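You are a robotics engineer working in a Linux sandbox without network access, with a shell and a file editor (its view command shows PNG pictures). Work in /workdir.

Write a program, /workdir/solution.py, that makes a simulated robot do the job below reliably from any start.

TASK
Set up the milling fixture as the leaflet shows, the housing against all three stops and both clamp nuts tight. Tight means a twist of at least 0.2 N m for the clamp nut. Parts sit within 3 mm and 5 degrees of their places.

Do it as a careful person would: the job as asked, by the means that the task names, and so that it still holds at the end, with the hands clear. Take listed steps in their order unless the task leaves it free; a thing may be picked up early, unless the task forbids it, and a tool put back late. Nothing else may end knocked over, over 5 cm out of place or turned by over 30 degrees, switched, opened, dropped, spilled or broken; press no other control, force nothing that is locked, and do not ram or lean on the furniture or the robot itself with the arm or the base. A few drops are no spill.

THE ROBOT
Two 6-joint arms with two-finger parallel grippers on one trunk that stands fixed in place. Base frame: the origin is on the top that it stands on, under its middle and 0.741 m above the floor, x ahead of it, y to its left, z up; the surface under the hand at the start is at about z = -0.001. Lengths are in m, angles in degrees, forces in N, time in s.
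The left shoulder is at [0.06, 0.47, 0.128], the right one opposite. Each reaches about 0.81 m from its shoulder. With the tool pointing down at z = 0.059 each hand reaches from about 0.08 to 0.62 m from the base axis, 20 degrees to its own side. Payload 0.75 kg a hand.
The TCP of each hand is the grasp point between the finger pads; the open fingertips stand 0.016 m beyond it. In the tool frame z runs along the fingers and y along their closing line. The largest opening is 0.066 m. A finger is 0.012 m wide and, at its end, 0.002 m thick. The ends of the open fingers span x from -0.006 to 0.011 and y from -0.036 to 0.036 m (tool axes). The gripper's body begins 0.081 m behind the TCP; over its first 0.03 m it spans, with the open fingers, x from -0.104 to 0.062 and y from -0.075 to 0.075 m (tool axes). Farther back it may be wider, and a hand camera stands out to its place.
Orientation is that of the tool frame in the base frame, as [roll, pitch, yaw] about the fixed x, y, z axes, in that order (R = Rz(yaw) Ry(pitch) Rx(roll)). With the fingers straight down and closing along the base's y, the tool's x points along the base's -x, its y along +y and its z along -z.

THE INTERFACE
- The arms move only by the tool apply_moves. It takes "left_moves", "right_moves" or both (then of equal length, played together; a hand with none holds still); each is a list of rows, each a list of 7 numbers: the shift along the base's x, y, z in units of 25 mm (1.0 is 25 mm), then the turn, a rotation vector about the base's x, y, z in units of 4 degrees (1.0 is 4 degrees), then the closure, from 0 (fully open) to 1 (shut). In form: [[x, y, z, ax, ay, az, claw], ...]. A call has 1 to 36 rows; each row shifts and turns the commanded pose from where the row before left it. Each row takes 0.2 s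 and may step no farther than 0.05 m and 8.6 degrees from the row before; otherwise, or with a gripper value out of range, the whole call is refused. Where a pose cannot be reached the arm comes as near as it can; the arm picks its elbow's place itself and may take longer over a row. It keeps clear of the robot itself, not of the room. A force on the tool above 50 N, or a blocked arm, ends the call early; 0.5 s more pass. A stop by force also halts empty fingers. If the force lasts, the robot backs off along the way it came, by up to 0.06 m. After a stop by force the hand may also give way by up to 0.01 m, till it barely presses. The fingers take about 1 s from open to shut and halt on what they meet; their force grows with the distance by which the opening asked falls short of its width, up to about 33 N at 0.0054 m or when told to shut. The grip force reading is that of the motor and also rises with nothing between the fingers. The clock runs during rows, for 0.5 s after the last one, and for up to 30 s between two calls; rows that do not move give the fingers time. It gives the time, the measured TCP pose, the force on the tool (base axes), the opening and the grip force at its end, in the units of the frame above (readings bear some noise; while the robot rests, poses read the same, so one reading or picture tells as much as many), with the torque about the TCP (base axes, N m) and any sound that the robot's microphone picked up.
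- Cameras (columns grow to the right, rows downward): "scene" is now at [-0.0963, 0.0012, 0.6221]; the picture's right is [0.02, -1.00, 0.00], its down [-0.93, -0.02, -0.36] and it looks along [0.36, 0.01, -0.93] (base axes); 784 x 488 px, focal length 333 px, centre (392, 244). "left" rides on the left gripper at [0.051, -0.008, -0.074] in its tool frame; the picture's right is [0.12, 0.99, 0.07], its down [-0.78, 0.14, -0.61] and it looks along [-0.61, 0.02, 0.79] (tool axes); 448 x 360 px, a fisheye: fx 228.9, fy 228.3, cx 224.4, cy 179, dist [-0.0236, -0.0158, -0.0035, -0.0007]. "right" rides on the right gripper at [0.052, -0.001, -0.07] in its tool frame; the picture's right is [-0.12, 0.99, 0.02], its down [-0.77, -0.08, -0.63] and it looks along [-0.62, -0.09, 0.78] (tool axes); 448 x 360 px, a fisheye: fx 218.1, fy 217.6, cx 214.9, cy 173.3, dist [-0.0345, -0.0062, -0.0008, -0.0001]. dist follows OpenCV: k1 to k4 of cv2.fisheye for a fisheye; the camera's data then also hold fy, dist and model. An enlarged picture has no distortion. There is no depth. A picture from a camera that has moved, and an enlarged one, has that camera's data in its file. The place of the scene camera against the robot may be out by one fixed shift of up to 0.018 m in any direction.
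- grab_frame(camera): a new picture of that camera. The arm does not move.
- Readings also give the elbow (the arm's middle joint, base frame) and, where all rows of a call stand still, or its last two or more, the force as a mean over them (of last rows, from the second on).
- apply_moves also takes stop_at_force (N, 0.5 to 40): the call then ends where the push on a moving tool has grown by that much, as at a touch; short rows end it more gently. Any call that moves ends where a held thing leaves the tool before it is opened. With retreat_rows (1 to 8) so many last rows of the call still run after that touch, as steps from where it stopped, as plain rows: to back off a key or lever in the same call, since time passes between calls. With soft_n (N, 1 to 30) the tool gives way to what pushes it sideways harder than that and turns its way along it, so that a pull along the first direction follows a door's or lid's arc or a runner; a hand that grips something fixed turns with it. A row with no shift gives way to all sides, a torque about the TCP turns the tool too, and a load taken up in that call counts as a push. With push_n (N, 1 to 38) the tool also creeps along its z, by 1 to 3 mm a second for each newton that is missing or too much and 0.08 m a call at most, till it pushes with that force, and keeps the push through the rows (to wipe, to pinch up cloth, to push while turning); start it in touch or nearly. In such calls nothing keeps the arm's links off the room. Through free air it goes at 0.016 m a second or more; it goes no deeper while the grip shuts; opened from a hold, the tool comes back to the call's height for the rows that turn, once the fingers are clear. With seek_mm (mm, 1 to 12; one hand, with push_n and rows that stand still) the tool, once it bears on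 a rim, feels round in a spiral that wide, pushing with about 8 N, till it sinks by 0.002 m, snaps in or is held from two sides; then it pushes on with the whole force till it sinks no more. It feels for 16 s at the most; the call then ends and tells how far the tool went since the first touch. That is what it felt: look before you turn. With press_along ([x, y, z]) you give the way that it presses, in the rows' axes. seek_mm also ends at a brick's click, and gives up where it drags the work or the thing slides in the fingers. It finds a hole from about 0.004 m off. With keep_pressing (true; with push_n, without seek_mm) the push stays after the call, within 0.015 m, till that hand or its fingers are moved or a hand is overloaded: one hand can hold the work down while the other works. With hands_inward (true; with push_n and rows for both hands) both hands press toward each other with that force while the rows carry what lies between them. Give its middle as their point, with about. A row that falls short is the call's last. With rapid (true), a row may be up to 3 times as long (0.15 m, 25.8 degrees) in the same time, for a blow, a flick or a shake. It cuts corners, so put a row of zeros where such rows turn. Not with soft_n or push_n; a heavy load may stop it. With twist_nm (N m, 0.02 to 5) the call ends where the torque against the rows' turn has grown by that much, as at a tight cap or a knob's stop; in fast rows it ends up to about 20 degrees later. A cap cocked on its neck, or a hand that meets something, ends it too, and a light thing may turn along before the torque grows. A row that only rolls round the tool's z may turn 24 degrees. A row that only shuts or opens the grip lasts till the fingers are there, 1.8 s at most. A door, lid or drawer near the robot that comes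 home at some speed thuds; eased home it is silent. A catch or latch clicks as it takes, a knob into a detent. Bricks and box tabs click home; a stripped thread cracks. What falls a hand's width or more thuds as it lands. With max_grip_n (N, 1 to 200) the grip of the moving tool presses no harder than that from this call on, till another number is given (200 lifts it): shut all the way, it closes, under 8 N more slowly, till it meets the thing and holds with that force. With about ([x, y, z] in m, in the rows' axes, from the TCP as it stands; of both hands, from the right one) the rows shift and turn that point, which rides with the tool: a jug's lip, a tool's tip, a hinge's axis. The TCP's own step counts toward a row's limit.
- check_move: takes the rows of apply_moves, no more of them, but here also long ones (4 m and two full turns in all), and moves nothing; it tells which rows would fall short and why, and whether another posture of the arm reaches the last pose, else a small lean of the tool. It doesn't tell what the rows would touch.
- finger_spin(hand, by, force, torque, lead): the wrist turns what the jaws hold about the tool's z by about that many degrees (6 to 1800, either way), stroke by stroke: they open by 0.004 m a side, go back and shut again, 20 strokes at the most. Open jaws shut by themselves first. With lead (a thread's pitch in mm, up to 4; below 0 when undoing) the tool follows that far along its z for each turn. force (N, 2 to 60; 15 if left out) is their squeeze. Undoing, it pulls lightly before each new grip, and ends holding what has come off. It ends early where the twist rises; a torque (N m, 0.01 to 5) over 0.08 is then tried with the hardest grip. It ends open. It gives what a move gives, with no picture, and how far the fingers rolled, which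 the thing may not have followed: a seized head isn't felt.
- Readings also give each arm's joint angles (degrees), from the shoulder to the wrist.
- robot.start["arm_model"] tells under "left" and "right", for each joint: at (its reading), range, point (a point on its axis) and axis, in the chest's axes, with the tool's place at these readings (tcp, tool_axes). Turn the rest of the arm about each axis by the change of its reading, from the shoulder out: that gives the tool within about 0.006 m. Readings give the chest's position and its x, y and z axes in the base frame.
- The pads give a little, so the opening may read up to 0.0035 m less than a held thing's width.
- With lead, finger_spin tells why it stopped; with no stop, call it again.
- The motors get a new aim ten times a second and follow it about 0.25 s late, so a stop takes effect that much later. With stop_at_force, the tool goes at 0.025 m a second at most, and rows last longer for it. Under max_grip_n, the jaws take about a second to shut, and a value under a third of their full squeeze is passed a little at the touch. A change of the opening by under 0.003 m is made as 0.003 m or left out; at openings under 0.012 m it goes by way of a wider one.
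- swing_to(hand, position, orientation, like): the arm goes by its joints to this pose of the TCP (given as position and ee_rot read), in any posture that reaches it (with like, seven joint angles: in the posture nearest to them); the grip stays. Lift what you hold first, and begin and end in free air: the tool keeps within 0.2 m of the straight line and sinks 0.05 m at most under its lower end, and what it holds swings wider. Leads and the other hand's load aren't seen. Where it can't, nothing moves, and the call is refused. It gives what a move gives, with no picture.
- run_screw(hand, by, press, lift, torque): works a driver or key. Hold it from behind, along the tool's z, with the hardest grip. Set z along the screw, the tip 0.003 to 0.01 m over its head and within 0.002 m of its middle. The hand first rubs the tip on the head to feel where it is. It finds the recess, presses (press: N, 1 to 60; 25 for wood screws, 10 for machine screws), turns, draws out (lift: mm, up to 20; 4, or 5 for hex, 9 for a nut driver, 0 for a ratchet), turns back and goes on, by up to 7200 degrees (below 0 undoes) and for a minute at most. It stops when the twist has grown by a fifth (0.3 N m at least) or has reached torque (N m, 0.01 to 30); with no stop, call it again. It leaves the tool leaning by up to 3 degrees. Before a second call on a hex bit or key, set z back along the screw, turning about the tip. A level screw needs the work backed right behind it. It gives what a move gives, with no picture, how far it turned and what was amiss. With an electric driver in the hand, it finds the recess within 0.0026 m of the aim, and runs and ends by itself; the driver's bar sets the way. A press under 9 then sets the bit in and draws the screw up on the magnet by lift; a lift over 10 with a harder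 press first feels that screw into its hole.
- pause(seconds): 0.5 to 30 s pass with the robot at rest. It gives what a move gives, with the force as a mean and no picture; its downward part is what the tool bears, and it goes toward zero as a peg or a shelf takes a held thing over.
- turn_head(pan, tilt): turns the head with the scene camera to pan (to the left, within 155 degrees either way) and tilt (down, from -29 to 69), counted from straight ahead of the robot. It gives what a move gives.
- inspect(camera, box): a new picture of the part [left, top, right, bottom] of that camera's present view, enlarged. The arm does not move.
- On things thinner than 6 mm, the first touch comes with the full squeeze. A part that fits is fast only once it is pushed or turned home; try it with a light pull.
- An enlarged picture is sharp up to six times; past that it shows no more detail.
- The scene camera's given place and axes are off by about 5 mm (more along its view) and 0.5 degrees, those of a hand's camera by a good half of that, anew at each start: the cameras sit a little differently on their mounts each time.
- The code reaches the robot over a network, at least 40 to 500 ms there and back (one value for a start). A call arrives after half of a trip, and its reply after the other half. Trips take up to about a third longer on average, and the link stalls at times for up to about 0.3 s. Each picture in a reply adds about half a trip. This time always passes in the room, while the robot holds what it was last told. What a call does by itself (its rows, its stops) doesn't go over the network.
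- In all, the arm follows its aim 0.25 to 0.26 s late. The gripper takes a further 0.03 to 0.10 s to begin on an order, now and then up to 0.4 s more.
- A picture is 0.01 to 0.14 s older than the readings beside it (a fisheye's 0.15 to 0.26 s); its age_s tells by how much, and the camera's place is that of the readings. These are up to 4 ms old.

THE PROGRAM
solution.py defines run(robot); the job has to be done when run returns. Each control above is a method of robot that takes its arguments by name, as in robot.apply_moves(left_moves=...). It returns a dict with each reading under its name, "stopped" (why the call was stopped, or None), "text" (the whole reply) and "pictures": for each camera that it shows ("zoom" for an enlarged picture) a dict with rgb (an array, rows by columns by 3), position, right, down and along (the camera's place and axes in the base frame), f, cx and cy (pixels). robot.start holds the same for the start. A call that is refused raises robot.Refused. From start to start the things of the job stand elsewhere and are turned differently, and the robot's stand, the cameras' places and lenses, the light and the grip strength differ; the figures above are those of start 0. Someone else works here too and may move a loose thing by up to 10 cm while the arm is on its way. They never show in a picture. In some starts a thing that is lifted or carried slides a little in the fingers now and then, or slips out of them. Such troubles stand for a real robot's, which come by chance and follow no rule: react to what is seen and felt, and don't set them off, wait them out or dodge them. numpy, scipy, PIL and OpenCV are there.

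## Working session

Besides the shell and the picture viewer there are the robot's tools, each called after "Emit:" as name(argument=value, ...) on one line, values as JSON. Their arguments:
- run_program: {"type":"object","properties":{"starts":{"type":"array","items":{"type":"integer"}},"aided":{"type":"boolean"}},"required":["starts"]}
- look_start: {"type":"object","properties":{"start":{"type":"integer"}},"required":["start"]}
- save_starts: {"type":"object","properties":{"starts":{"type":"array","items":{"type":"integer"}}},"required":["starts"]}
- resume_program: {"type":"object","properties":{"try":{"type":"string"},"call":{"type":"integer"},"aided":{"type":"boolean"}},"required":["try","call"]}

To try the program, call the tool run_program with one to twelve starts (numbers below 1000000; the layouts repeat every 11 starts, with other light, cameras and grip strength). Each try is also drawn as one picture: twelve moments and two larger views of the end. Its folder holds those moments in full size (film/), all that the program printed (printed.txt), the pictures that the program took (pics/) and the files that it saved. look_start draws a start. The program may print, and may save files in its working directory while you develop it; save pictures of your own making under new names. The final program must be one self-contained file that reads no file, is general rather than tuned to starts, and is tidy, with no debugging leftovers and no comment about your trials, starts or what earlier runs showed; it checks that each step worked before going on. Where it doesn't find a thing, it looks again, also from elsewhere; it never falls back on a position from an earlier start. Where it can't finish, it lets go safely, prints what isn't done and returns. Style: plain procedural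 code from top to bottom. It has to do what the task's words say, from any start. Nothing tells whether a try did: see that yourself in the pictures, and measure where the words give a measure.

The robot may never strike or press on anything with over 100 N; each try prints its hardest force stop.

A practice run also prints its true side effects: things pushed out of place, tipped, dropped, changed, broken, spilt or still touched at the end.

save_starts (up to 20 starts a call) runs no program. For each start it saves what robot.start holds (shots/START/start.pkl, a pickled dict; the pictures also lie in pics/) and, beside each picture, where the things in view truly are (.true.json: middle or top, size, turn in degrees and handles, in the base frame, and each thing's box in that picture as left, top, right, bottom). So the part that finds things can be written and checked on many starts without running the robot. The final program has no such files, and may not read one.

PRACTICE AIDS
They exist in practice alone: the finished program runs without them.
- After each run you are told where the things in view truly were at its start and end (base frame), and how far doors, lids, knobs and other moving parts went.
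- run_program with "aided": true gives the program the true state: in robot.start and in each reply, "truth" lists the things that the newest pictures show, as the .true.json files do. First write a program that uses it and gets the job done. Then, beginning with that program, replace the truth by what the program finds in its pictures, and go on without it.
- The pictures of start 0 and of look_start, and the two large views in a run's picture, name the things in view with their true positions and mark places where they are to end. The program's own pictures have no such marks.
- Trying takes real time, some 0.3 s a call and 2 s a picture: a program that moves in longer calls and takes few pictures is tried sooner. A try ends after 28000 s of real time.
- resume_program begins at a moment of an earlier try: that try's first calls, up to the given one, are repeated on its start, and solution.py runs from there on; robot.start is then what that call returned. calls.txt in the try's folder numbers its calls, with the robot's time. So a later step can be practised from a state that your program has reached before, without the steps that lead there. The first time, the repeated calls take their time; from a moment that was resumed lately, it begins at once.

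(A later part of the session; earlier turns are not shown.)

Emit:
run_program(starts=[7])

```text
start 7: the program ran to its end; ended at 3 s after 14 calls; force stops 0; side effects: none; picture: runs/004_start7/film.png
truly, at the start (base frame, m): fixture plate middle [0.193, -0.095, 0.035], turned -90.0 degrees; rest pad middle [0.342, 0.198, 0.013], turned -14.0 degrees; rest pad middle [0.178, 0.245, 0.013], turned 45.0 degrees; rest pad middle [0.195, 0.2, 0.013], turned 0.0 degrees; stop pin middle [0.359, 0.153, 0.02], turned -19.0 degrees; stop pin middle [0.323, -0.364, 0.02], turned 107.0 degrees; stop pin middle [0.161, 0.29, 0.02], turned 120.0 degrees; heel post middle [0.325, 0.243, 0.028], turned -64.0 degrees; heel post middle [0.317, -0.411, 0.028], turned 65.0 degrees; setting block middle [0.308, -0.478, 0.021], turned 82.0 degrees; bearing housing middle [0.143, -0.316, 0.009], turned -63.0 degrees; strap clamp middle [-0.005, -0.21, 0.0], turned -63.0 degrees; strap clamp middle [0.185, -0.518, 0.0], turned -85.0 degrees; clamp nut middle [0.052, 0.187, 0.002], turned -54.0 degrees; clamp nut middle [0.116, 0.099, 0.002], turned -62.0 degrees; heel block middle [0.315, -0.431, 0.004], turned -98.0 degrees
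truly, at the end (base frame, m): fixture plate middle [0.193, -0.095, 0.035], turned -90.0 degrees; rest pad middle [0.342, 0.198, 0.013], turned -14.0 degrees; rest pad middle [0.178, 0.245, 0.013], turned 45.0 degrees; rest pad middle [0.195, 0.2, 0.013], turned 0.0 degrees; stop pin middle [0.359, 0.153, 0.02], turned -19.0 degrees; stop pin middle [0.323, -0.364, 0.02], turned 107.0 degrees; stop pin middle [0.161, 0.29, 0.02], turned 120.0 degrees; heel post middle [0.325, 0.243, 0.028], turned -64.0 degrees; heel post middle [0.317, -0.411, 0.028], turned 65.0 degrees; setting block middle [0.308, -0.478, 0.021], turned 82.0 degrees; bearing housing middle [0.143, -0.316, 0.009], turned -63.0 degrees; strap clamp middle [-0.005, -0.21, 0.0], turned -63.0 degrees; strap clamp middle [0.185, -0.518, 0.0], turned -85.0 degrees; clamp nut middle [0.052, 0.187, 0.002], turned -54.0 degrees; clamp nut middle [0.116, 0.099, 0.002], turned -62.0 degrees; heel block middle [0.315, -0.431, 0.004], turned -98.0 degrees
 'age_s': 0.045, 'rgb': (488, 784, 3)}
9.12 times; it has an f, cx and cy of its own {'position': array([-0.0643, -0.0135,  0.6559]), 'right': array([-0.1396, -0.9902,  0.    ]), 'down': array([-0.6992,  0.0986, -0.7081]), 'along': array([ 0.7012, -0.0989, -0.7061]), 'f': 2824.9, 'cx': 455.8, 'cy': -11.3, 'age_s': 0.041, 'rgb': (488, 784, 3)}
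9.12 times; it has an f, cx and cy of its own {'position': array([-0.0643, -0.0135,  0.6559]), 'right': array([-0.1396, -0.9902,  0.    ]), 'down': array([-0.6992,  0.0986, -0.7081]), 'along': array([ 0.7012, -0.0989, -0.7061]), 'f': 2824.9, 'cx': -255.3, 'cy': 43.4, 'age_s': 0.038, 'rgb': (488, 784, 3)}
5.06 times; it has an f, cx and cy of its own {'position': array([-0.0643, -0.0135,  0.6559]), 'right': array([-0.1396, -0.9902,  0.    ]), 'down': array([-0.6992,  0.0986, -0.7081]), 'along': array([ 0.7012, -0.0989, -0.7061]), 'f': 1567.4, 'cx': 237.7, 'cy': -418.6, 'age_s': 0.035, 'rgb': (488, 784, 3)}
5.60 times; it has an f, cx and cy of its own {'position': array([-0.0643, -0.0135,  0.6559]), 'right': array([-0.1396, -0.9902,  0.    ]), 'down': array([-0.6992,  0.0986, -0.7081]), 'along': array([ 0.7012, -0.0989, -0.7061]), 'f': 1735.3, 'cx': -604.8, 'cy': -489.6, 'age_s': 0.032, 'rgb': (488, 784, 3)}
7.84 times; it has an f, cx and cy of its own {'position': array([-0.0643, -0.0135,  0.6559]), 'right': array([-0.1396, -0.9902,  0.    ]), 'down': array([-0.6992,  0.0986, -0.7081]), 'along': array([ 0.7012, -0.0989, -0.7061]), 'f': 2429.4, 'cx': -846.7, 'cy': -214.6, 'age_s': 0.045, 'rgb': (488, 784, 3)}
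6.97 times; it has an f, cx and cy of its own {'position': array([-0.0643, -0.0135,  0.6559]), 'right': array([-0.1396, -0.9902,  0.    ]), 'down': array([-0.6992,  0.0986, -0.7081]), 'along': array([ 0.7012, -0.0989, -0.7061]), 'f': 2160.3, 'cx': 1416.8, 'cy': -878.4, 'age_s': 0.032, 'rgb': (488, 784, 3)}
9.76 times; it has an f, cx and cy of its own {'position': array([-0.0643, -0.0135,  0.6559]), 'right': array([-0.1396, -0.9902,  0.    ]), 'down': array([-0.6992,  0.0986, -0.7081]), 'along': array([ 0.7012, -0.0989, -0.7061]), 'f': 3024.4, 'cx': 1485.1, 'cy': -546.6, 'age_s': 0.038, 'rgb': (488, 784, 3)}
13.94 times; it has an f, cx and cy of its own {'position': array([-0.0643, -0.0135,  0.6559]), 'right': array([-0.1396, -0.9902,  0.    ]), 'down': array([-0.6992,  0.0986, -0.7081]), 'along': array([ 0.7012, -0.0989, -0.7061]), 'f': 4320.5, 'cx': 1361.0, 'cy': -2314.5, 'age_s': 0.035, 'rgb': (488, 784, 3)}
```

```bash
cd /workdir && ls runs/004_start7/pics; cat > mont.py <<'EOF'
import sys,cv2,numpy as np
def mont(files,out,cols=2,scale=1.0,label=True):
    ims=[cv2.imread(f) if isinstance(f,str) else f for f in files]
    ims=[cv2.resize(i,None,fx=scale,fy=scale,interpolation=cv2.INTER_AREA if scale<1 else cv2.INTER_CUBIC) if scale!=1 else i for i in ims]
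    h=max(i.shape[0] for i in ims); w=max(i.shape[1] for i in ims)
    rows=(len(ims)+cols-1)//cols
    M=np.zeros((rows*h,cols*w,3),np.uint8)
    for k,i in enumerate(ims):
        i=i.copy()
        if label and isinstance(files[k],str): cv2.putText(i,files[k].split('/')[-1][:-4],(3,14),0,0.45,(0,255,255),1)
        M[k//cols*h:k//cols*h+i.shape[0],k%cols*w:k%cols*w+i.shape[1]]=i
    cv2.imwrite(out,M)
if __name__=='__main__':
    mont(sys.argv[4:],sys.argv[1],int(sys.argv[2]),float(sys.argv[3]))
EOF
P=runs/004_start7/pics; python3 mont.py v/a.png 2 1 $P/00[3-8]_*.png; python3 mont.py v/b.png 2 1 $P/009_*.png $P/01*.png
```

```text
000_left.json
000_left.png
000_right.json
000_right.png
000_scene.json
000_scene.png
002_zoom.json
002_zoom.png
003_zoom.json
003_zoom.png
004_zoom.json
004_zoom.png
005_zoom.json
005_zoom.png
006_zoom.json
006_zoom.png
007_zoom.json
007_zoom.png
008_zoom.json
008_zoom.png
009_zoom.json
009_zoom.png
010_zoom.json
010_zoom.png
011_zoom.json
011_zoom.png
012_zoom.json
012_zoom.png
013_zoom.json
013_zoom.png
014_zoom.json
014_zoom.png
```

View /workdir/v/a.png

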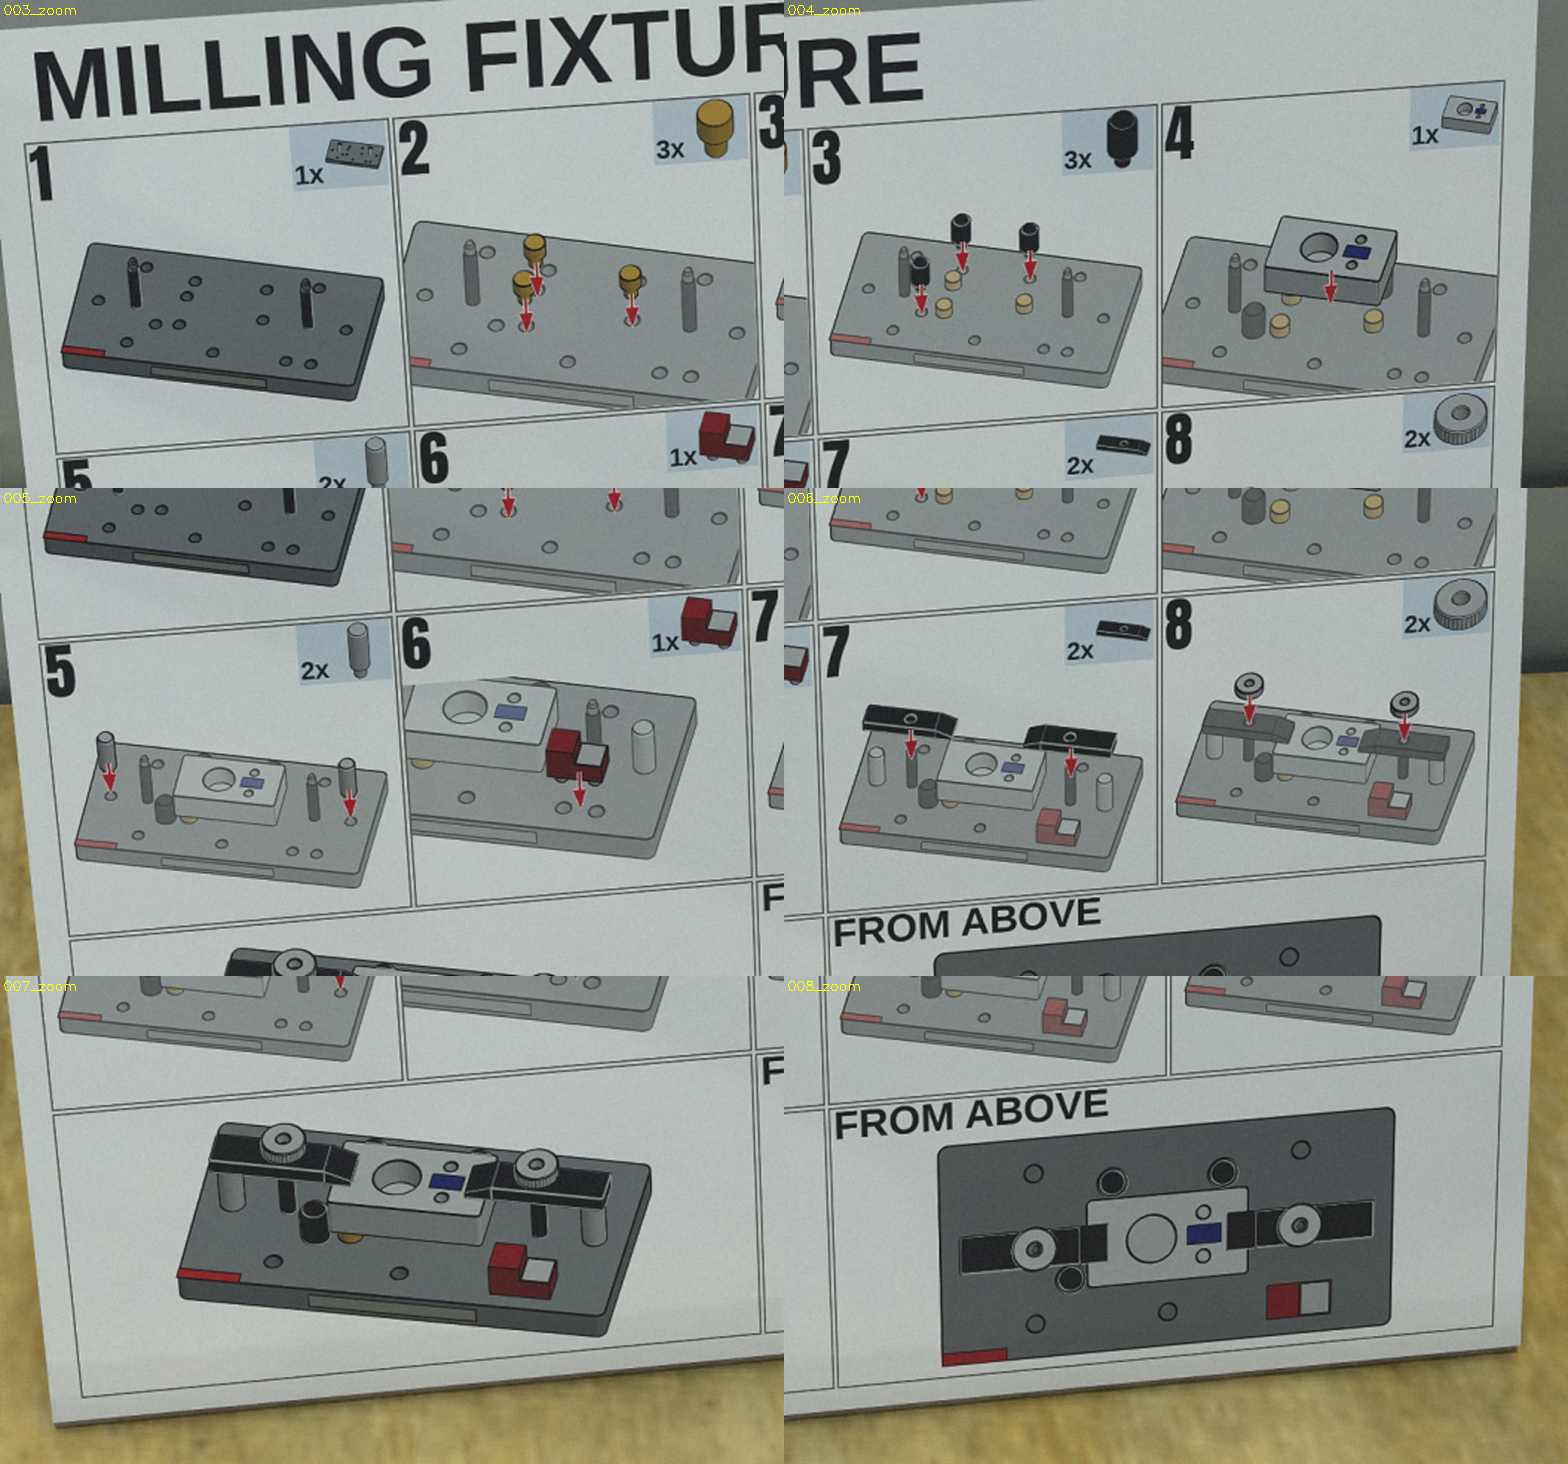

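View /workdir/v/b.png

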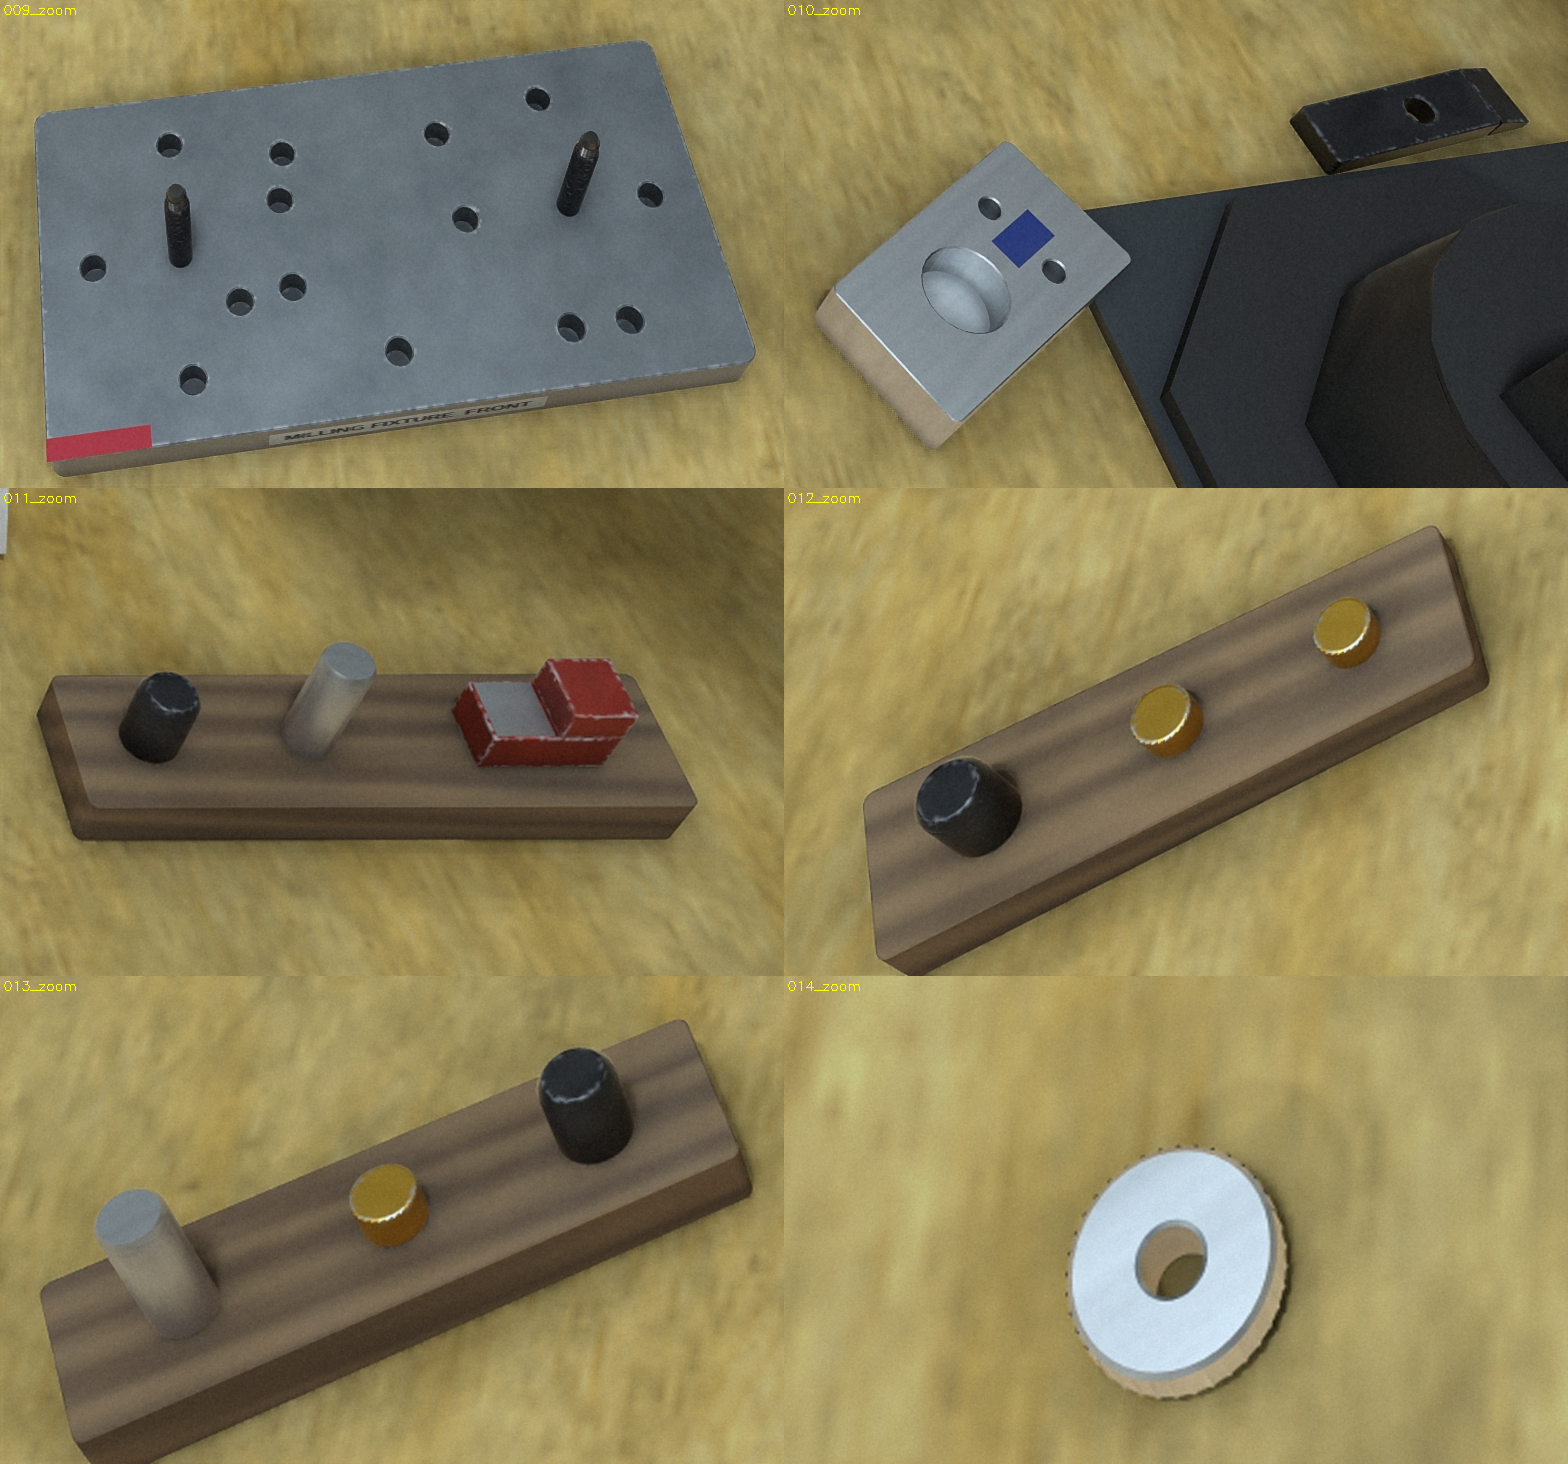

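```bash
cd /workdir && python3 -c "
import json,pickle,numpy as np
for i in range(20):
    d=json.load(open(f'shots/{i}/pics/000_scene.true.json'))['things']
    s=pickle.load(open(f'shots/{i}/start.pkl','rb'))
    g=lambda n:[t for t in d if t['name']==n]
    p=g('fixture plate')[0]
    f=lambda t:'(%d,%d,%d)'%(t['centre'][0]*1000,t['centre'][1]*1000,t['yaw'])
    print(i,'pl',f(p),p['size'],'z',p['foot_top_z'][0],'H',*map(f,g('bearing housing')),'S',*map(f,g('strap clamp')),'N',*map(f,g('clamp nut')),'B',*map(f,g('setting block')),'L',*map(f,g('leaflet')), 'tilt',max(t['tilt'] for t in d), 'f',s['pictures']['scene']['f'])
sz={}
for i in range(20):
    for t in json.load(open(f'shots/{i}/pics/000_scene.true.json'))['things']: sz.setdefault(t['name'],set()).add(tuple(t['size']))
for k,v in sz.items(): print(k,v)
"
```

```text
0 pl (202,7,-85) [0.269, 0.134, 0.082] z -0.001 H (186,-215,-73) S (59,-222,-77) (192,-346,-121) N (35,280,-123) (39,124,-87) B (316,-297,93) L (437,117,-96) tilt 0 f 333.1
1 pl (181,53,-82) [0.287, 0.144, 0.087] z -0.007 H (191,-263,-88) S (19,-117,-97) (102,-295,-106) N (8,314,-56) (10,173,-104) B (365,-249,87) L tilt 0 f 320.6
2 pl (157,0,-86) [0.264, 0.132, 0.08] z -0.003 H (160,-278,-115) S (-38,-199,-65) (103,-237,-114) N (12,267,-50) (37,147,-64) B (300,-339,102) L (391,52,-91) tilt 0 f 332.0
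3 pl (171,-28,-76) [0.273, 0.136, 0.083] z -0.004 H (218,-258,-84) S (16,-238,-87) (214,-432,-87) N (81,139,-111) (-45,83,-42) B (361,-302,101) L (394,109,-77) tilt 0 f 307.4
4 pl (201,24,-89) [0.261, 0.131, 0.079] z -0.001 H (186,-242,-59) S (9,-196,-84) (85,-224,-98) N (33,267,-80) (27,173,-53) B (307,-252,90) L (493,78,-96) tilt 0 f 312.4
5 pl (208,-28,-97) [0.279, 0.14, 0.085] z -0.005 H (174,-275,-81) S (33,-188,-84) (-6,-310,-73) N (-9,277,-89) (59,222,-87) B (275,-411,89) L (468,59,-91) tilt 0 f 398.5
6 pl (209,-40,-84) [0.299, 0.15, 0.091] z -0.001 H (305,-320,-78) S (189,-300,-103) (212,-420,-29) N (36,190,-98) (71,116,-106) B (395,-353,96) L tilt 0 f 356.0
7 pl (193,-95,-90) [0.269, 0.134, 0.082] z -0.005 H (143,-316,-63) S (-5,-210,-63) (185,-518,-85) N (52,187,-54) (116,99,-62) B (308,-478,82) L tilt 0 f 309.9
8 pl (199,17,-89) [0.297, 0.148, 0.09] z -0.009 H (180,-214,-121) S (18,-157,-98) (112,-313,-119) N (18,167,-59) (75,173,-82) B (325,-328,91) L (518,58,-86) tilt 0 f 380.5
9 pl (145,-11,-82) [0.259, 0.129, 0.079] z -0.005 H (199,-308,-72) S (100,-275,-60) (0,-312,-72) N (-74,98,-72) (65,137,-125) B (316,-247,95) L (451,-16,-85) tilt 0 f 355.4
10 pl (186,7,-84) [0.298, 0.149, 0.09] z -0.007 H (264,-282,-100) S (20,-241,-103) (251,-404,-89) N (70,271,-93) (-41,179,-99) B (360,-337,95) L (505,-1,-86) tilt 0 f 291.2
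11 pl (202,7,-85) [0.269, 0.134, 0.082] z -0.001 H (186,-215,-73) S (59,-222,-77) (192,-346,-121) N (35,280,-123) (39,124,-87) B (316,-297,93) L (437,117,-96) tilt 0 f 358.4
12 pl (181,53,-82) [0.287, 0.144, 0.087] z -0.007 H (191,-263,-88) S (19,-117,-97) (102,-295,-106) N (8,314,-56) (10,173,-104) B (365,-249,87) L (492,191,-78) tilt 0 f 374.7
13 pl (157,0,-86) [0.264, 0.132, 0.08] z -0.003 H (160,-278,-115) S (-38,-199,-65) (103,-237,-114) N (12,267,-50) (37,147,-64) B (300,-339,102) L (391,52,-91) tilt 0 f 373.0
14 pl (171,-28,-76) [0.273, 0.136, 0.083] z -0.004 H (218,-258,-84) S (16,-238,-87) (214,-432,-87) N (81,139,-111) (-45,83,-42) B (361,-302,101) L (394,109,-77) tilt 0 f 342.4
15 pl (201,24,-89) [0.261, 0.131, 0.079] z -0.001 H (186,-242,-59) S (9,-196,-84) (85,-224,-98) N (33,267,-80) (27,173,-53) B (307,-252,90) L (493,78,-96) tilt 0 f 331.5
16 pl (208,-28,-97) [0.279, 0.14, 0.085] z -0.005 H (174,-275,-81) S (33,-188,-84) (-6,-310,-73) N (-9,277,-89) (59,222,-87) B (275,-411,89) L (468,59,-91) tilt 0 f 298.7
17 pl (209,-40,-84) [0.299, 0.15, 0.091] z -0.001 H (305,-320,-78) S (189,-300,-103) (212,-420,-29) N (36,190,-98) (71,116,-106) B (395,-353,96) L tilt 0 f 337.9
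18 pl (193,-95,-90) [0.269, 0.134, 0.082] z -0.005 H (143,-316,-63) S (-5,-210,-63) (185,-518,-85) N (52,187,-54) (116,99,-62) B (308,-478,82) L tilt 0 f 387.3
19 pl (199,17,-89) [0.297, 0.148, 0.09] z -0.009 H (180,-214,-121) S (18,-157,-98) (112,-313,-119) N (18,167,-59) (75,173,-82) B (325,-328,91) L (518,58,-86) tilt 0 f 318.2
fixture plate {(0.264, 0.132, 0.08), (0.298, 0.149, 0.09), (0.273, 0.136, 0.083), (0.261, 0.131, 0.079), (0.297, 0.148, 0.09), (0.259, 0.129, 0.079), (0.269, 0.134, 0.082), (0.287, 0.144, 0.087), (0.299, 0.15, 0.091), (0.279, 0.14, 0.085)}
rest pad {(0.015, 0.015, 0.023), (0.015, 0.015, 0.024), (0.016, 0.016, 0.026), (0.016, 0.016, 0.025), (0.016, 0.016, 0.024), (0.017, 0.017, 0.027)}
stop pin {(0.018, 0.018, 0.036), (0.019, 0.019, 0.038), (0.02, 0.02, 0.04), (0.02, 0.02, 0.042), (0.018, 0.018, 0.037), (0.019, 0.019, 0.039), (0.02, 0.02, 0.041)}
heel post {(0.017, 0.017, 0.059), (0.015, 0.015, 0.052), (0.016, 0.016, 0.054), (0.015, 0.015, 0.051), (0.015, 0.015, 0.053), (0.016, 0.016, 0.056), (0.017, 0.017, 0.058), (0.016, 0.016, 0.055)}
setting block {(0.043, 0.023, 0.044), (0.04, 0.022, 0.041), (0.043, 0.024, 0.044), (0.037, 0.02, 0.038), (0.041, 0.023, 0.042), (0.038, 0.021, 0.039), (0.042, 0.023, 0.043), (0.037, 0.021, 0.038), (0.039, 0.021, 0.04)}
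bearing housing {(0.106, 0.06, 0.032), (0.1, 0.056, 0.03), (0.106, 0.059, 0.032), (0.094, 0.053, 0.028), (0.096, 0.054, 0.029), (0.097, 0.055, 0.029), (0.103, 0.057, 0.031), (0.092, 0.052, 0.028), (0.107, 0.06, 0.032), (0.093, 0.052, 0.028)}
strap clamp {(0.091, 0.024, 0.012), (0.097, 0.025, 0.013), (0.084, 0.022, 0.011), (0.089, 0.023, 0.012), (0.093, 0.025, 0.012), (0.097, 0.026, 0.013), (0.086, 0.023, 0.011), (0.085, 0.022, 0.011), (0.087, 0.023, 0.012)}
clamp nut {(0.03, 0.03, 0.016), (0.027, 0.027, 0.015), (0.028, 0.028, 0.015), (0.026, 0.026, 0.014), (0.027, 0.027, 0.014), (0.029, 0.029, 0.015)}
leaflet {(0.425, 0.195, 0.268), (0.393, 0.18, 0.248), (0.406, 0.186, 0.257), (0.398, 0.183, 0.252), (0.415, 0.19, 0.262), (0.414, 0.19, 0.262), (0.43, 0.197, 0.272), (0.454, 0.208, 0.287), (0.449, 0.206, 0.284)}
heel block {(0.182, 0.048, 0.019), (0.195, 0.051, 0.021)}
stop block {(0.171, 0.049, 0.021)}
test indicator case {(0.181, 0.081, 0.03)}
```

Emit:
look_start(start=7)

```text
t: 0.0
left_position: [0.3937, 0.4697, 0.2015]
left_ee_rot: [179.9, -1.3, 179.8]
left_ft_force: [-0.5, 0.0, -0.3]
left_torque: [0.0, -0.02, -0.01]
left_grip_width: 0.0659
left_finger_force: 0.2
left_joint angles: [0.1, -3.8, 0.0, 99.5, -0.1, 85.6, -0.1]
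left_elbow: [0.1001, 0.4701, 0.4311]
right_position: [0.2946, -0.4312, 0.3027]
right_ee_rot: [-179.7, -1.0, 179.9]
right_ft_force: [0.5, 0.3, 0.3]
right_torque: [-0.01, -0.01, -0.01]
right_grip_width: 0.0659
right_finger_force: 0.2
right_joint angles: [9.5, -20.6, 0.0, 96.6, -0.1, 105.1, 9.5]
right_elbow: [0.011, -0.478, 0.43]
chest position: [0.0001, -0.0001, 0.1281]
chest axes: [[1.0, 0.0001, 0.0], [-0.0001, 1.0, 0.0], [0.0, 0.0, 1.0]]
head pan, tilt: [-4.1, 68.5]
pictures: runs/005_start7/pics/000_scene.png, runs/005_start7/pics/000_right.png, runs/005_start7/pics/000_left.png
```

View /workdir/runs/004_start7/film.png

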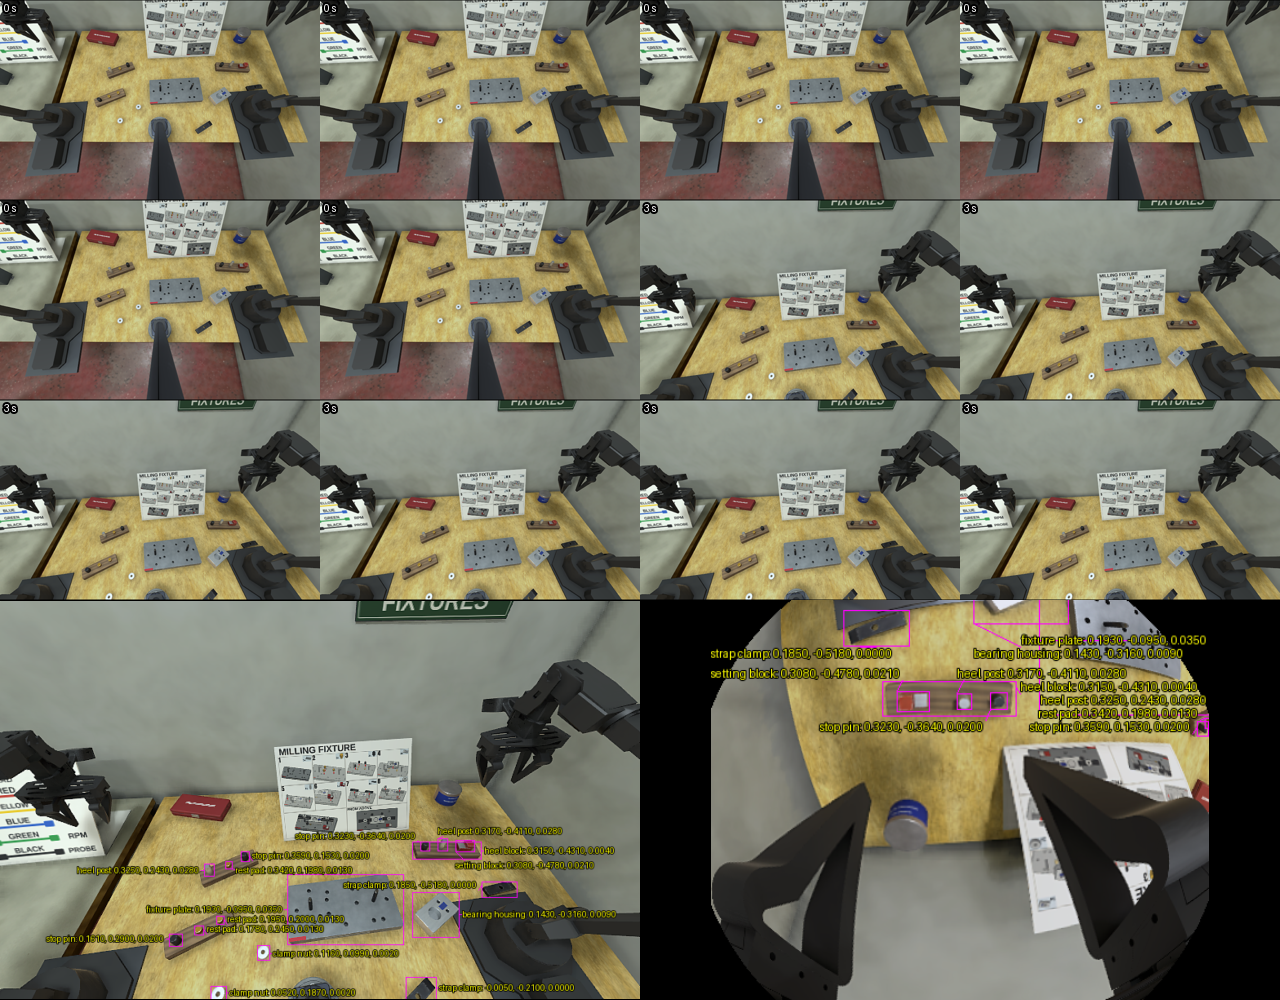

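```bash
cd /workdir && python3 -c "
import json,pickle,numpy as np
np.set_printoptions(precision=3,suppress=True,linewidth=200)
from scipy.spatial.transform import Rotation as Ro
for i in range(20):
    d=json.load(open(f'shots/{i}/pics/000_scene.true.json'))['things']
    s=pickle.load(open(f'shots/{i}/start.pkl','rb'))
    print(i,' '.join(t['name'][0]+'(%d,%d)'%(t['centre'][0]*1000,t['centre'][1]*1000) for t in d if t['name'] in('rest pad','stop pin','heel post')), s['head pan, tilt'], s['pictures']['scene']['position'])
for i in range(0,20,2):
    s=pickle.load(open(f'shots/{i}/start.pkl','rb'))
    for h in ('left','right'):
        R=Ro.from_euler('xyz',s[h+'_ee_rot'],degrees=True).as_matrix(); p=s['pictures'][h]
        print(i,h[0],s[h+'_position'],R.T@(p['position']-s[h+'_position']),R.T@p['along'],R.T@p['right'],p['f'],p['cx'],p['cy'])
"; python3 - <<'EOF'
import cv2,numpy as np
from mont import mont
ims=[]
for i in range(11,20):
    im=cv2.imread(f'/workdir/shots/{i}/pics/000_scene.png')[0:200,130:580]
    ims.append(im)
mont(ims,'/workdir/v/a.png',3,1.1)
EOF
```

```text
0 r(136,337) r(221,249) r(116,243) s(217,344) s(219,297) s(126,290) h(309,-182) h(312,-230) [1.1, 68.8] [-0.096  0.001  0.622]
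1 r(174,353) r(154,306) r(135,258) s(288,307) s(294,256) s(301,205) h(371,-126) h(369,-177) [-4.8, 62.1] [-0.086 -0.006  0.63 ]
2 r(200,308) r(118,244) r(188,262) s(114,291) s(286,-274) s(123,197) h(276,-228) h(213,353) [-7.3, 63.7] [-0.089 -0.009  0.628]
3 r(182,291) r(62,252) r(182,242) s(72,300) s(53,205) s(182,194) h(339,-187) h(348,-235) [-1.1, 68.8] [-0.096 -0.001  0.622]
4 r(166,323) r(169,277) r(172,230) s(306,-140) s(306,-186) s(302,335) h(301,242) h(302,288) [8.1, 67.6] [-0.095  0.009  0.623]
5 r(153,321) r(142,272) r(262,216) s(277,-341) s(130,224) s(281,262) h(277,-291) h(300,308) [-4.6, 68.8] [-0.097 -0.005  0.622]
6 r(148,270) r(181,228) r(213,186) s(317,280) s(322,227) s(327,174) h(381,-225) h(387,-278) [-14.1, 66.2] [-0.094 -0.017  0.625]
7 r(342,198) r(178,245) r(195,200) s(359,153) s(323,-364) s(161,290) h(325,243) h(317,-411) [-4.1, 68.5] [-0.096 -0.005  0.622]
8 r(169,354) r(171,301) r(173,248) s(297,394) s(284,343) s(271,291) h(324,-201) h(324,-254) [5.0, 66.9] [-0.093  0.006  0.624]
9 r(306,-136) r(66,305) r(219,295) s(78,213) s(194,256) s(72,259) h(169,217) h(310,-182) [-15.0, 68.8] [-0.099 -0.017  0.622]
10 r(199,319) r(204,266) r(208,213) s(303,255) s(308,202) s(313,149) h(350,-209) h(354,-262) [-8.3, 65.1] [-0.091 -0.01   0.626]
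11 r(136,337) r(221,249) r(116,243) s(217,344) s(219,297) s(126,290) h(309,-182) h(312,-230) [-1.1, 66.5] [-0.093 -0.001  0.625]
12 r(174,353) r(154,306) r(135,258) s(288,307) s(294,256) s(301,205) h(371,-126) h(369,-177) [11.2, 67.8] [-0.096  0.013  0.623]
13 r(200,308) r(118,244) r(188,262) s(114,291) s(286,-274) s(123,197) h(276,-228) h(213,353) [-2.7, 68.6] [-0.096 -0.003  0.622]
14 r(182,291) r(62,252) r(182,242) s(72,300) s(53,205) s(182,194) h(339,-187) h(348,-235) [-5.9, 68.8] [-0.097 -0.007  0.622]
15 r(166,323) r(169,277) r(172,230) s(306,-140) s(306,-186) s(302,335) h(301,242) h(302,288) [-12.7, 61.1] [-0.086 -0.017  0.631]
16 r(153,321) r(142,272) r(262,216) s(277,-341) s(130,224) s(281,262) h(277,-291) h(300,308) [-10.4, 63.7] [-0.089 -0.013  0.628]
17 r(148,270) r(181,228) r(213,186) s(317,280) s(322,227) s(327,174) h(381,-225) h(387,-278) [-15.6, 67.3] [-0.096 -0.018  0.624]
18 r(342,198) r(178,245) r(195,200) s(359,153) s(323,-364) s(161,290) h(325,243) h(317,-412) [-20.4, 66.5] [-0.097 -0.023  0.625]
19 r(169,354) r(171,301) r(173,248) s(297,394) s(284,343) s(271,291) h(324,-201) h(324,-254) [9.7, 65.5] [-0.092  0.012  0.626]
0 l [0.3345, 0.1114, 0.2109] [ 0.051 -0.007 -0.075] [-0.615  0.018  0.788] [0.118 0.991 0.07 ] 228.9 224.4 179.0
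0 r [0.3572, -0.2156, 0.2124] [ 0.052 -0.001 -0.071] [-0.626 -0.088  0.775] [-0.117  0.993  0.019] 218.1 214.9 173.3
2 l [0.345, 0.0693, 0.2299] [ 0.049  0.002 -0.075] [-0.608  0.073  0.791] [ 0.118  0.993 -0.001] 213.8 218.2 185.7
2 r [0.3185, -0.1495, 0.2101] [ 0.048  0.004 -0.075] [-0.572 -0.086  0.816] [-0.076  0.996  0.051] 221.8 214.9 186.0
4 l [0.321, 0.1462, 0.2402] [ 0.046 -0.    -0.07 ] [-0.581  0.004  0.814] [0.08  0.995 0.052] 219.7 218.4 179.1
4 r [0.2768, -0.0758, 0.2599] [ 0.046  0.009 -0.073] [-0.575 -0.09   0.813] [-0.116  0.993  0.027] 211.0 220.3 179.5
6 l [0.3216, 0.1466, 0.2504] [ 0.053 -0.002 -0.071] [-0.557  0.041  0.829] [ 0.053  0.998 -0.014] 218.6 230.0 175.3
6 r [0.2797, -0.0644, 0.2402] [ 0.053  0.006 -0.072] [-0.565 -0.069  0.823] [-0.027  0.998  0.065] 208.8 234.3 171.6
8 l [0.3352, 0.1068, 0.2038] [ 0.053 -0.005 -0.075] [-0.546 -0.014  0.837] [0.058 0.997 0.054] 229.8 218.4 178.6
8 r [0.3718, -0.1876, 0.205] [ 0.054  0.003 -0.076] [-0.551 -0.061  0.832] [-0.048  0.998  0.042] 213.0 225.9 177.1
10 l [0.3404, 0.0911, 0.206] [ 0.051 -0.004 -0.07 ] [-0.504  0.054  0.862] [0.107 0.994 0.   ] 229.5 218.0 189.6
10 r [0.2685, -0.2309, 0.333] [ 0.056  0.003 -0.074] [-0.599 -0.1    0.795] [-0.119  0.992  0.035] 213.2 225.5 186.8
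12 l [0.3664, 0.1997, 0.2066] [ 0.052 -0.005 -0.072] [-0.557  0.005  0.83 ] [0.022 1.    0.009] 234.4 212.1 180.9
12 r [0.3318, -0.1138, 0.2063] [ 0.054  0.007 -0.076] [-0.567 -0.018  0.824] [-0.027  1.     0.003] 214.8 216.8 180.6
14 l [0.3515, 0.0239, 0.2068] [ 0.048  0.001 -0.075] [-0.584  0.101  0.806] [ 0.151  0.988 -0.014] 221.5 222.5 185.1
14 r [0.2855, -0.2095, 0.2911] [ 0.053  0.009 -0.076] [-0.512 -0.089  0.855] [-0.164  0.986  0.004] 218.6 219.3 176.4
16 l [0.3499, 0.0336, 0.2067] [ 0.055 -0.004 -0.075] [-0.571 -0.022  0.821] [-0.044  0.999 -0.003] 215.1 222.2 180.3
16 r [0.4005, -0.2623, 0.209] [ 0.049  0.002 -0.075] [-0.637  0.022  0.77 ] [-0.057  0.995 -0.076] 230.2 218.0 169.2
18 l [0.3941, 0.4695, 0.2017] [ 0.047 -0.008 -0.071] [-0.615  0.051  0.787] [ 0.039  0.999 -0.034] 228.2 223.6 182.5
18 r [0.2433, -0.3751, 0.3051] [ 0.047  0.002 -0.071] [-0.506 -0.075  0.859] [-0.012  0.997  0.08 ] 213.4 210.6 177.1
```

```bash
cd /workdir && cat > dev.py <<'EOF'
import json,cv2,numpy as np,pickle,glob,os
from scipy.spatial.transform import Rotation as Ro
from mont import mont
np.set_printoptions(precision=2,suppress=True,linewidth=200)
def load(path):
    p=json.load(open(path[:-4]+'.json'))
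    for k in ('position','right','down','along','dist'):
        if k in p: p[k]=np.array(p[k])
    p['rgb']=cv2.imread(path)[:,:,::-1].copy()
    return p
def lastrun(start=None):
    r=sorted(glob.glob('/workdir/runs/*_start%s'%('*' if start is None else start)),key=lambda s:int(os.path.basename(s).split('_')[0]))
    return r[-1]
EOF
python3 - <<'EOF'
from dev import *
p=load('runs/004_start7/pics/009_zoom.png')
def rect(p,c,z,w,h,res):
    u,v=np.meshgrid((np.arange(w)-w/2)*res,(np.arange(h)-h/2)*res)
    P=np.stack([c[0]-v,c[1]-u,np.full_like(u,z)],-1)-p['position']
    d=P@p['along']
    return cv2.remap(p['rgb'],(p['cx']-.5+p['f']*(P@p['right'])/d).astype('f4'),(p['cy']-.5+p['f']*(P@p['down'])/d).astype('f4'),cv2.INTER_CUBIC)
im=rect(p,(0.193,-0.095),0.010,1500,850,0.0002)
cv2.imwrite('v/a.png',im[:,:,::-1])
EOF
```

```text
(no output)
```

View /workdir/v/a.png

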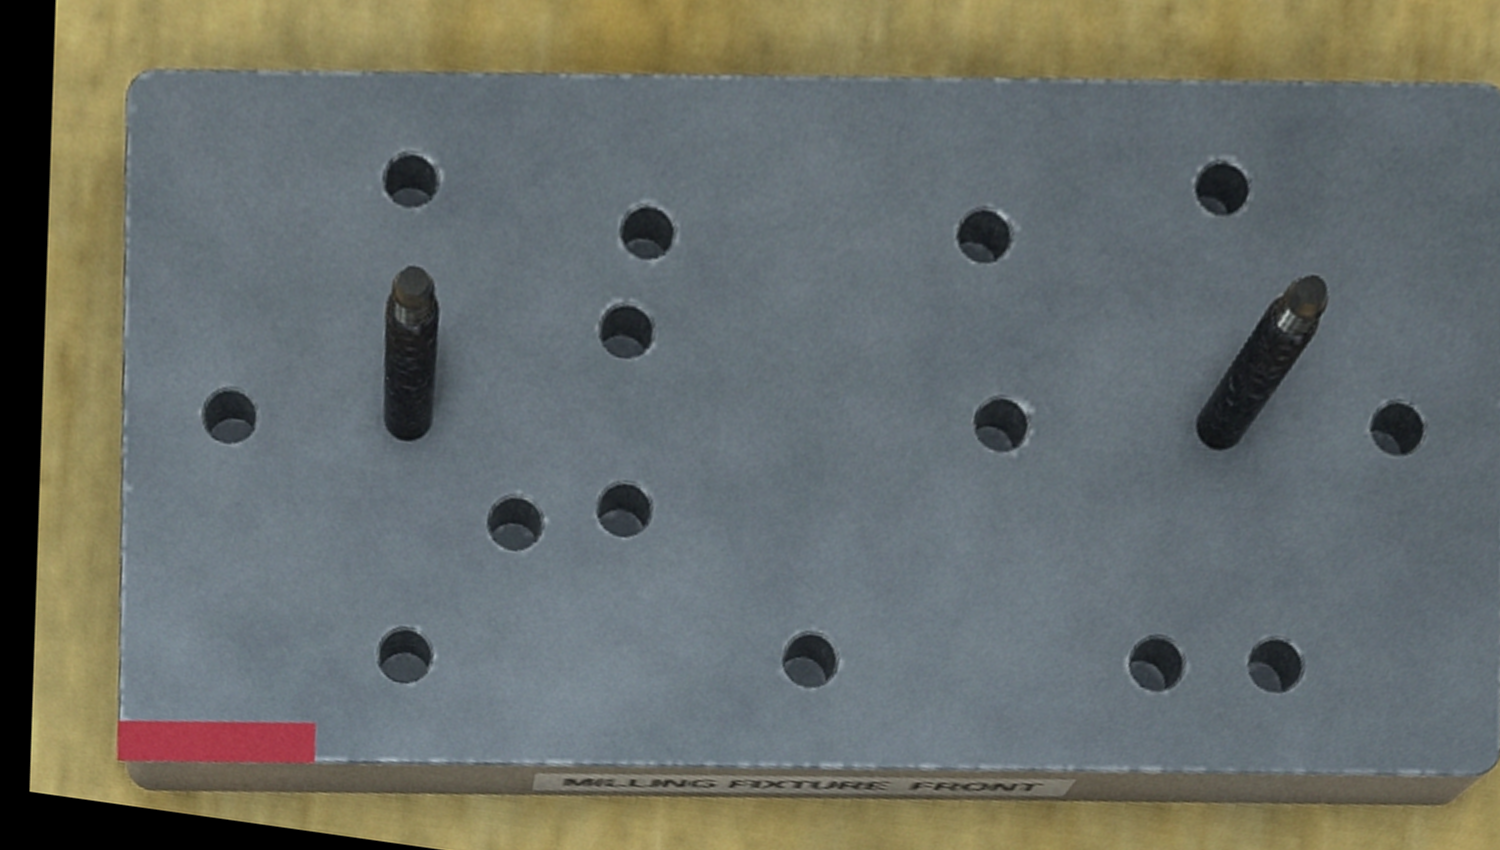

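```bash
cd /workdir
cat > solution.py <<'EOF'
import numpy as np, cv2, time, os, pickle
from scipy.spatial.transform import Rotation as Ro
np.set_printoptions(precision=1,suppress=True,linewidth=200)
def run(robot):
    print(os.getcwd(), os.path.exists('/workdir/dev.py'))
    s=robot.start
    cmd=np.array(s['right_position'])*1000
    def mv(d,n=1,z=0,**k):
        nonlocal cmd
        t=time.time()
        r=robot.apply_moves(right_moves=[[*(np.array(d)/25/n),0,0,0,0]]*n+[[0]*7]*z,**k)
        cmd=cmd+d
        print(d,'t',r['t'],'err',np.array(r['right_position'])*1000-cmd,r['right_ee_rot'],'F',r['right_ft_force'],r['right_joint angles'],list(r['pictures']),round(time.time()-t,2))
        return r
    r=mv([-100,300,-180],10)
    print(r['text'])
    mv([0,0,0]);mv([0,0,0],5)
    robot.grab_frame(camera='right')
    t=time.time();r=robot.inspect(camera='right',box=[0,0,448,360]);print(time.time()-t,r['text'],{k:(v if k!='rgb' else v.shape) for k,v in r['pictures']['zoom'].items()}, list(r))
    r=robot.inspect(camera='right',box=[112,40,336,220]);print({k:(v if k!='rgb' else v.shape) for k,v in r['pictures']['zoom'].items()})
    for ax in range(3):
        for sg in (1,-1):
            for i in range(8):
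                d=[0,0,0];d[ax]=sg*1.0;mv(d)
EOF
```

```text
(no output)
```

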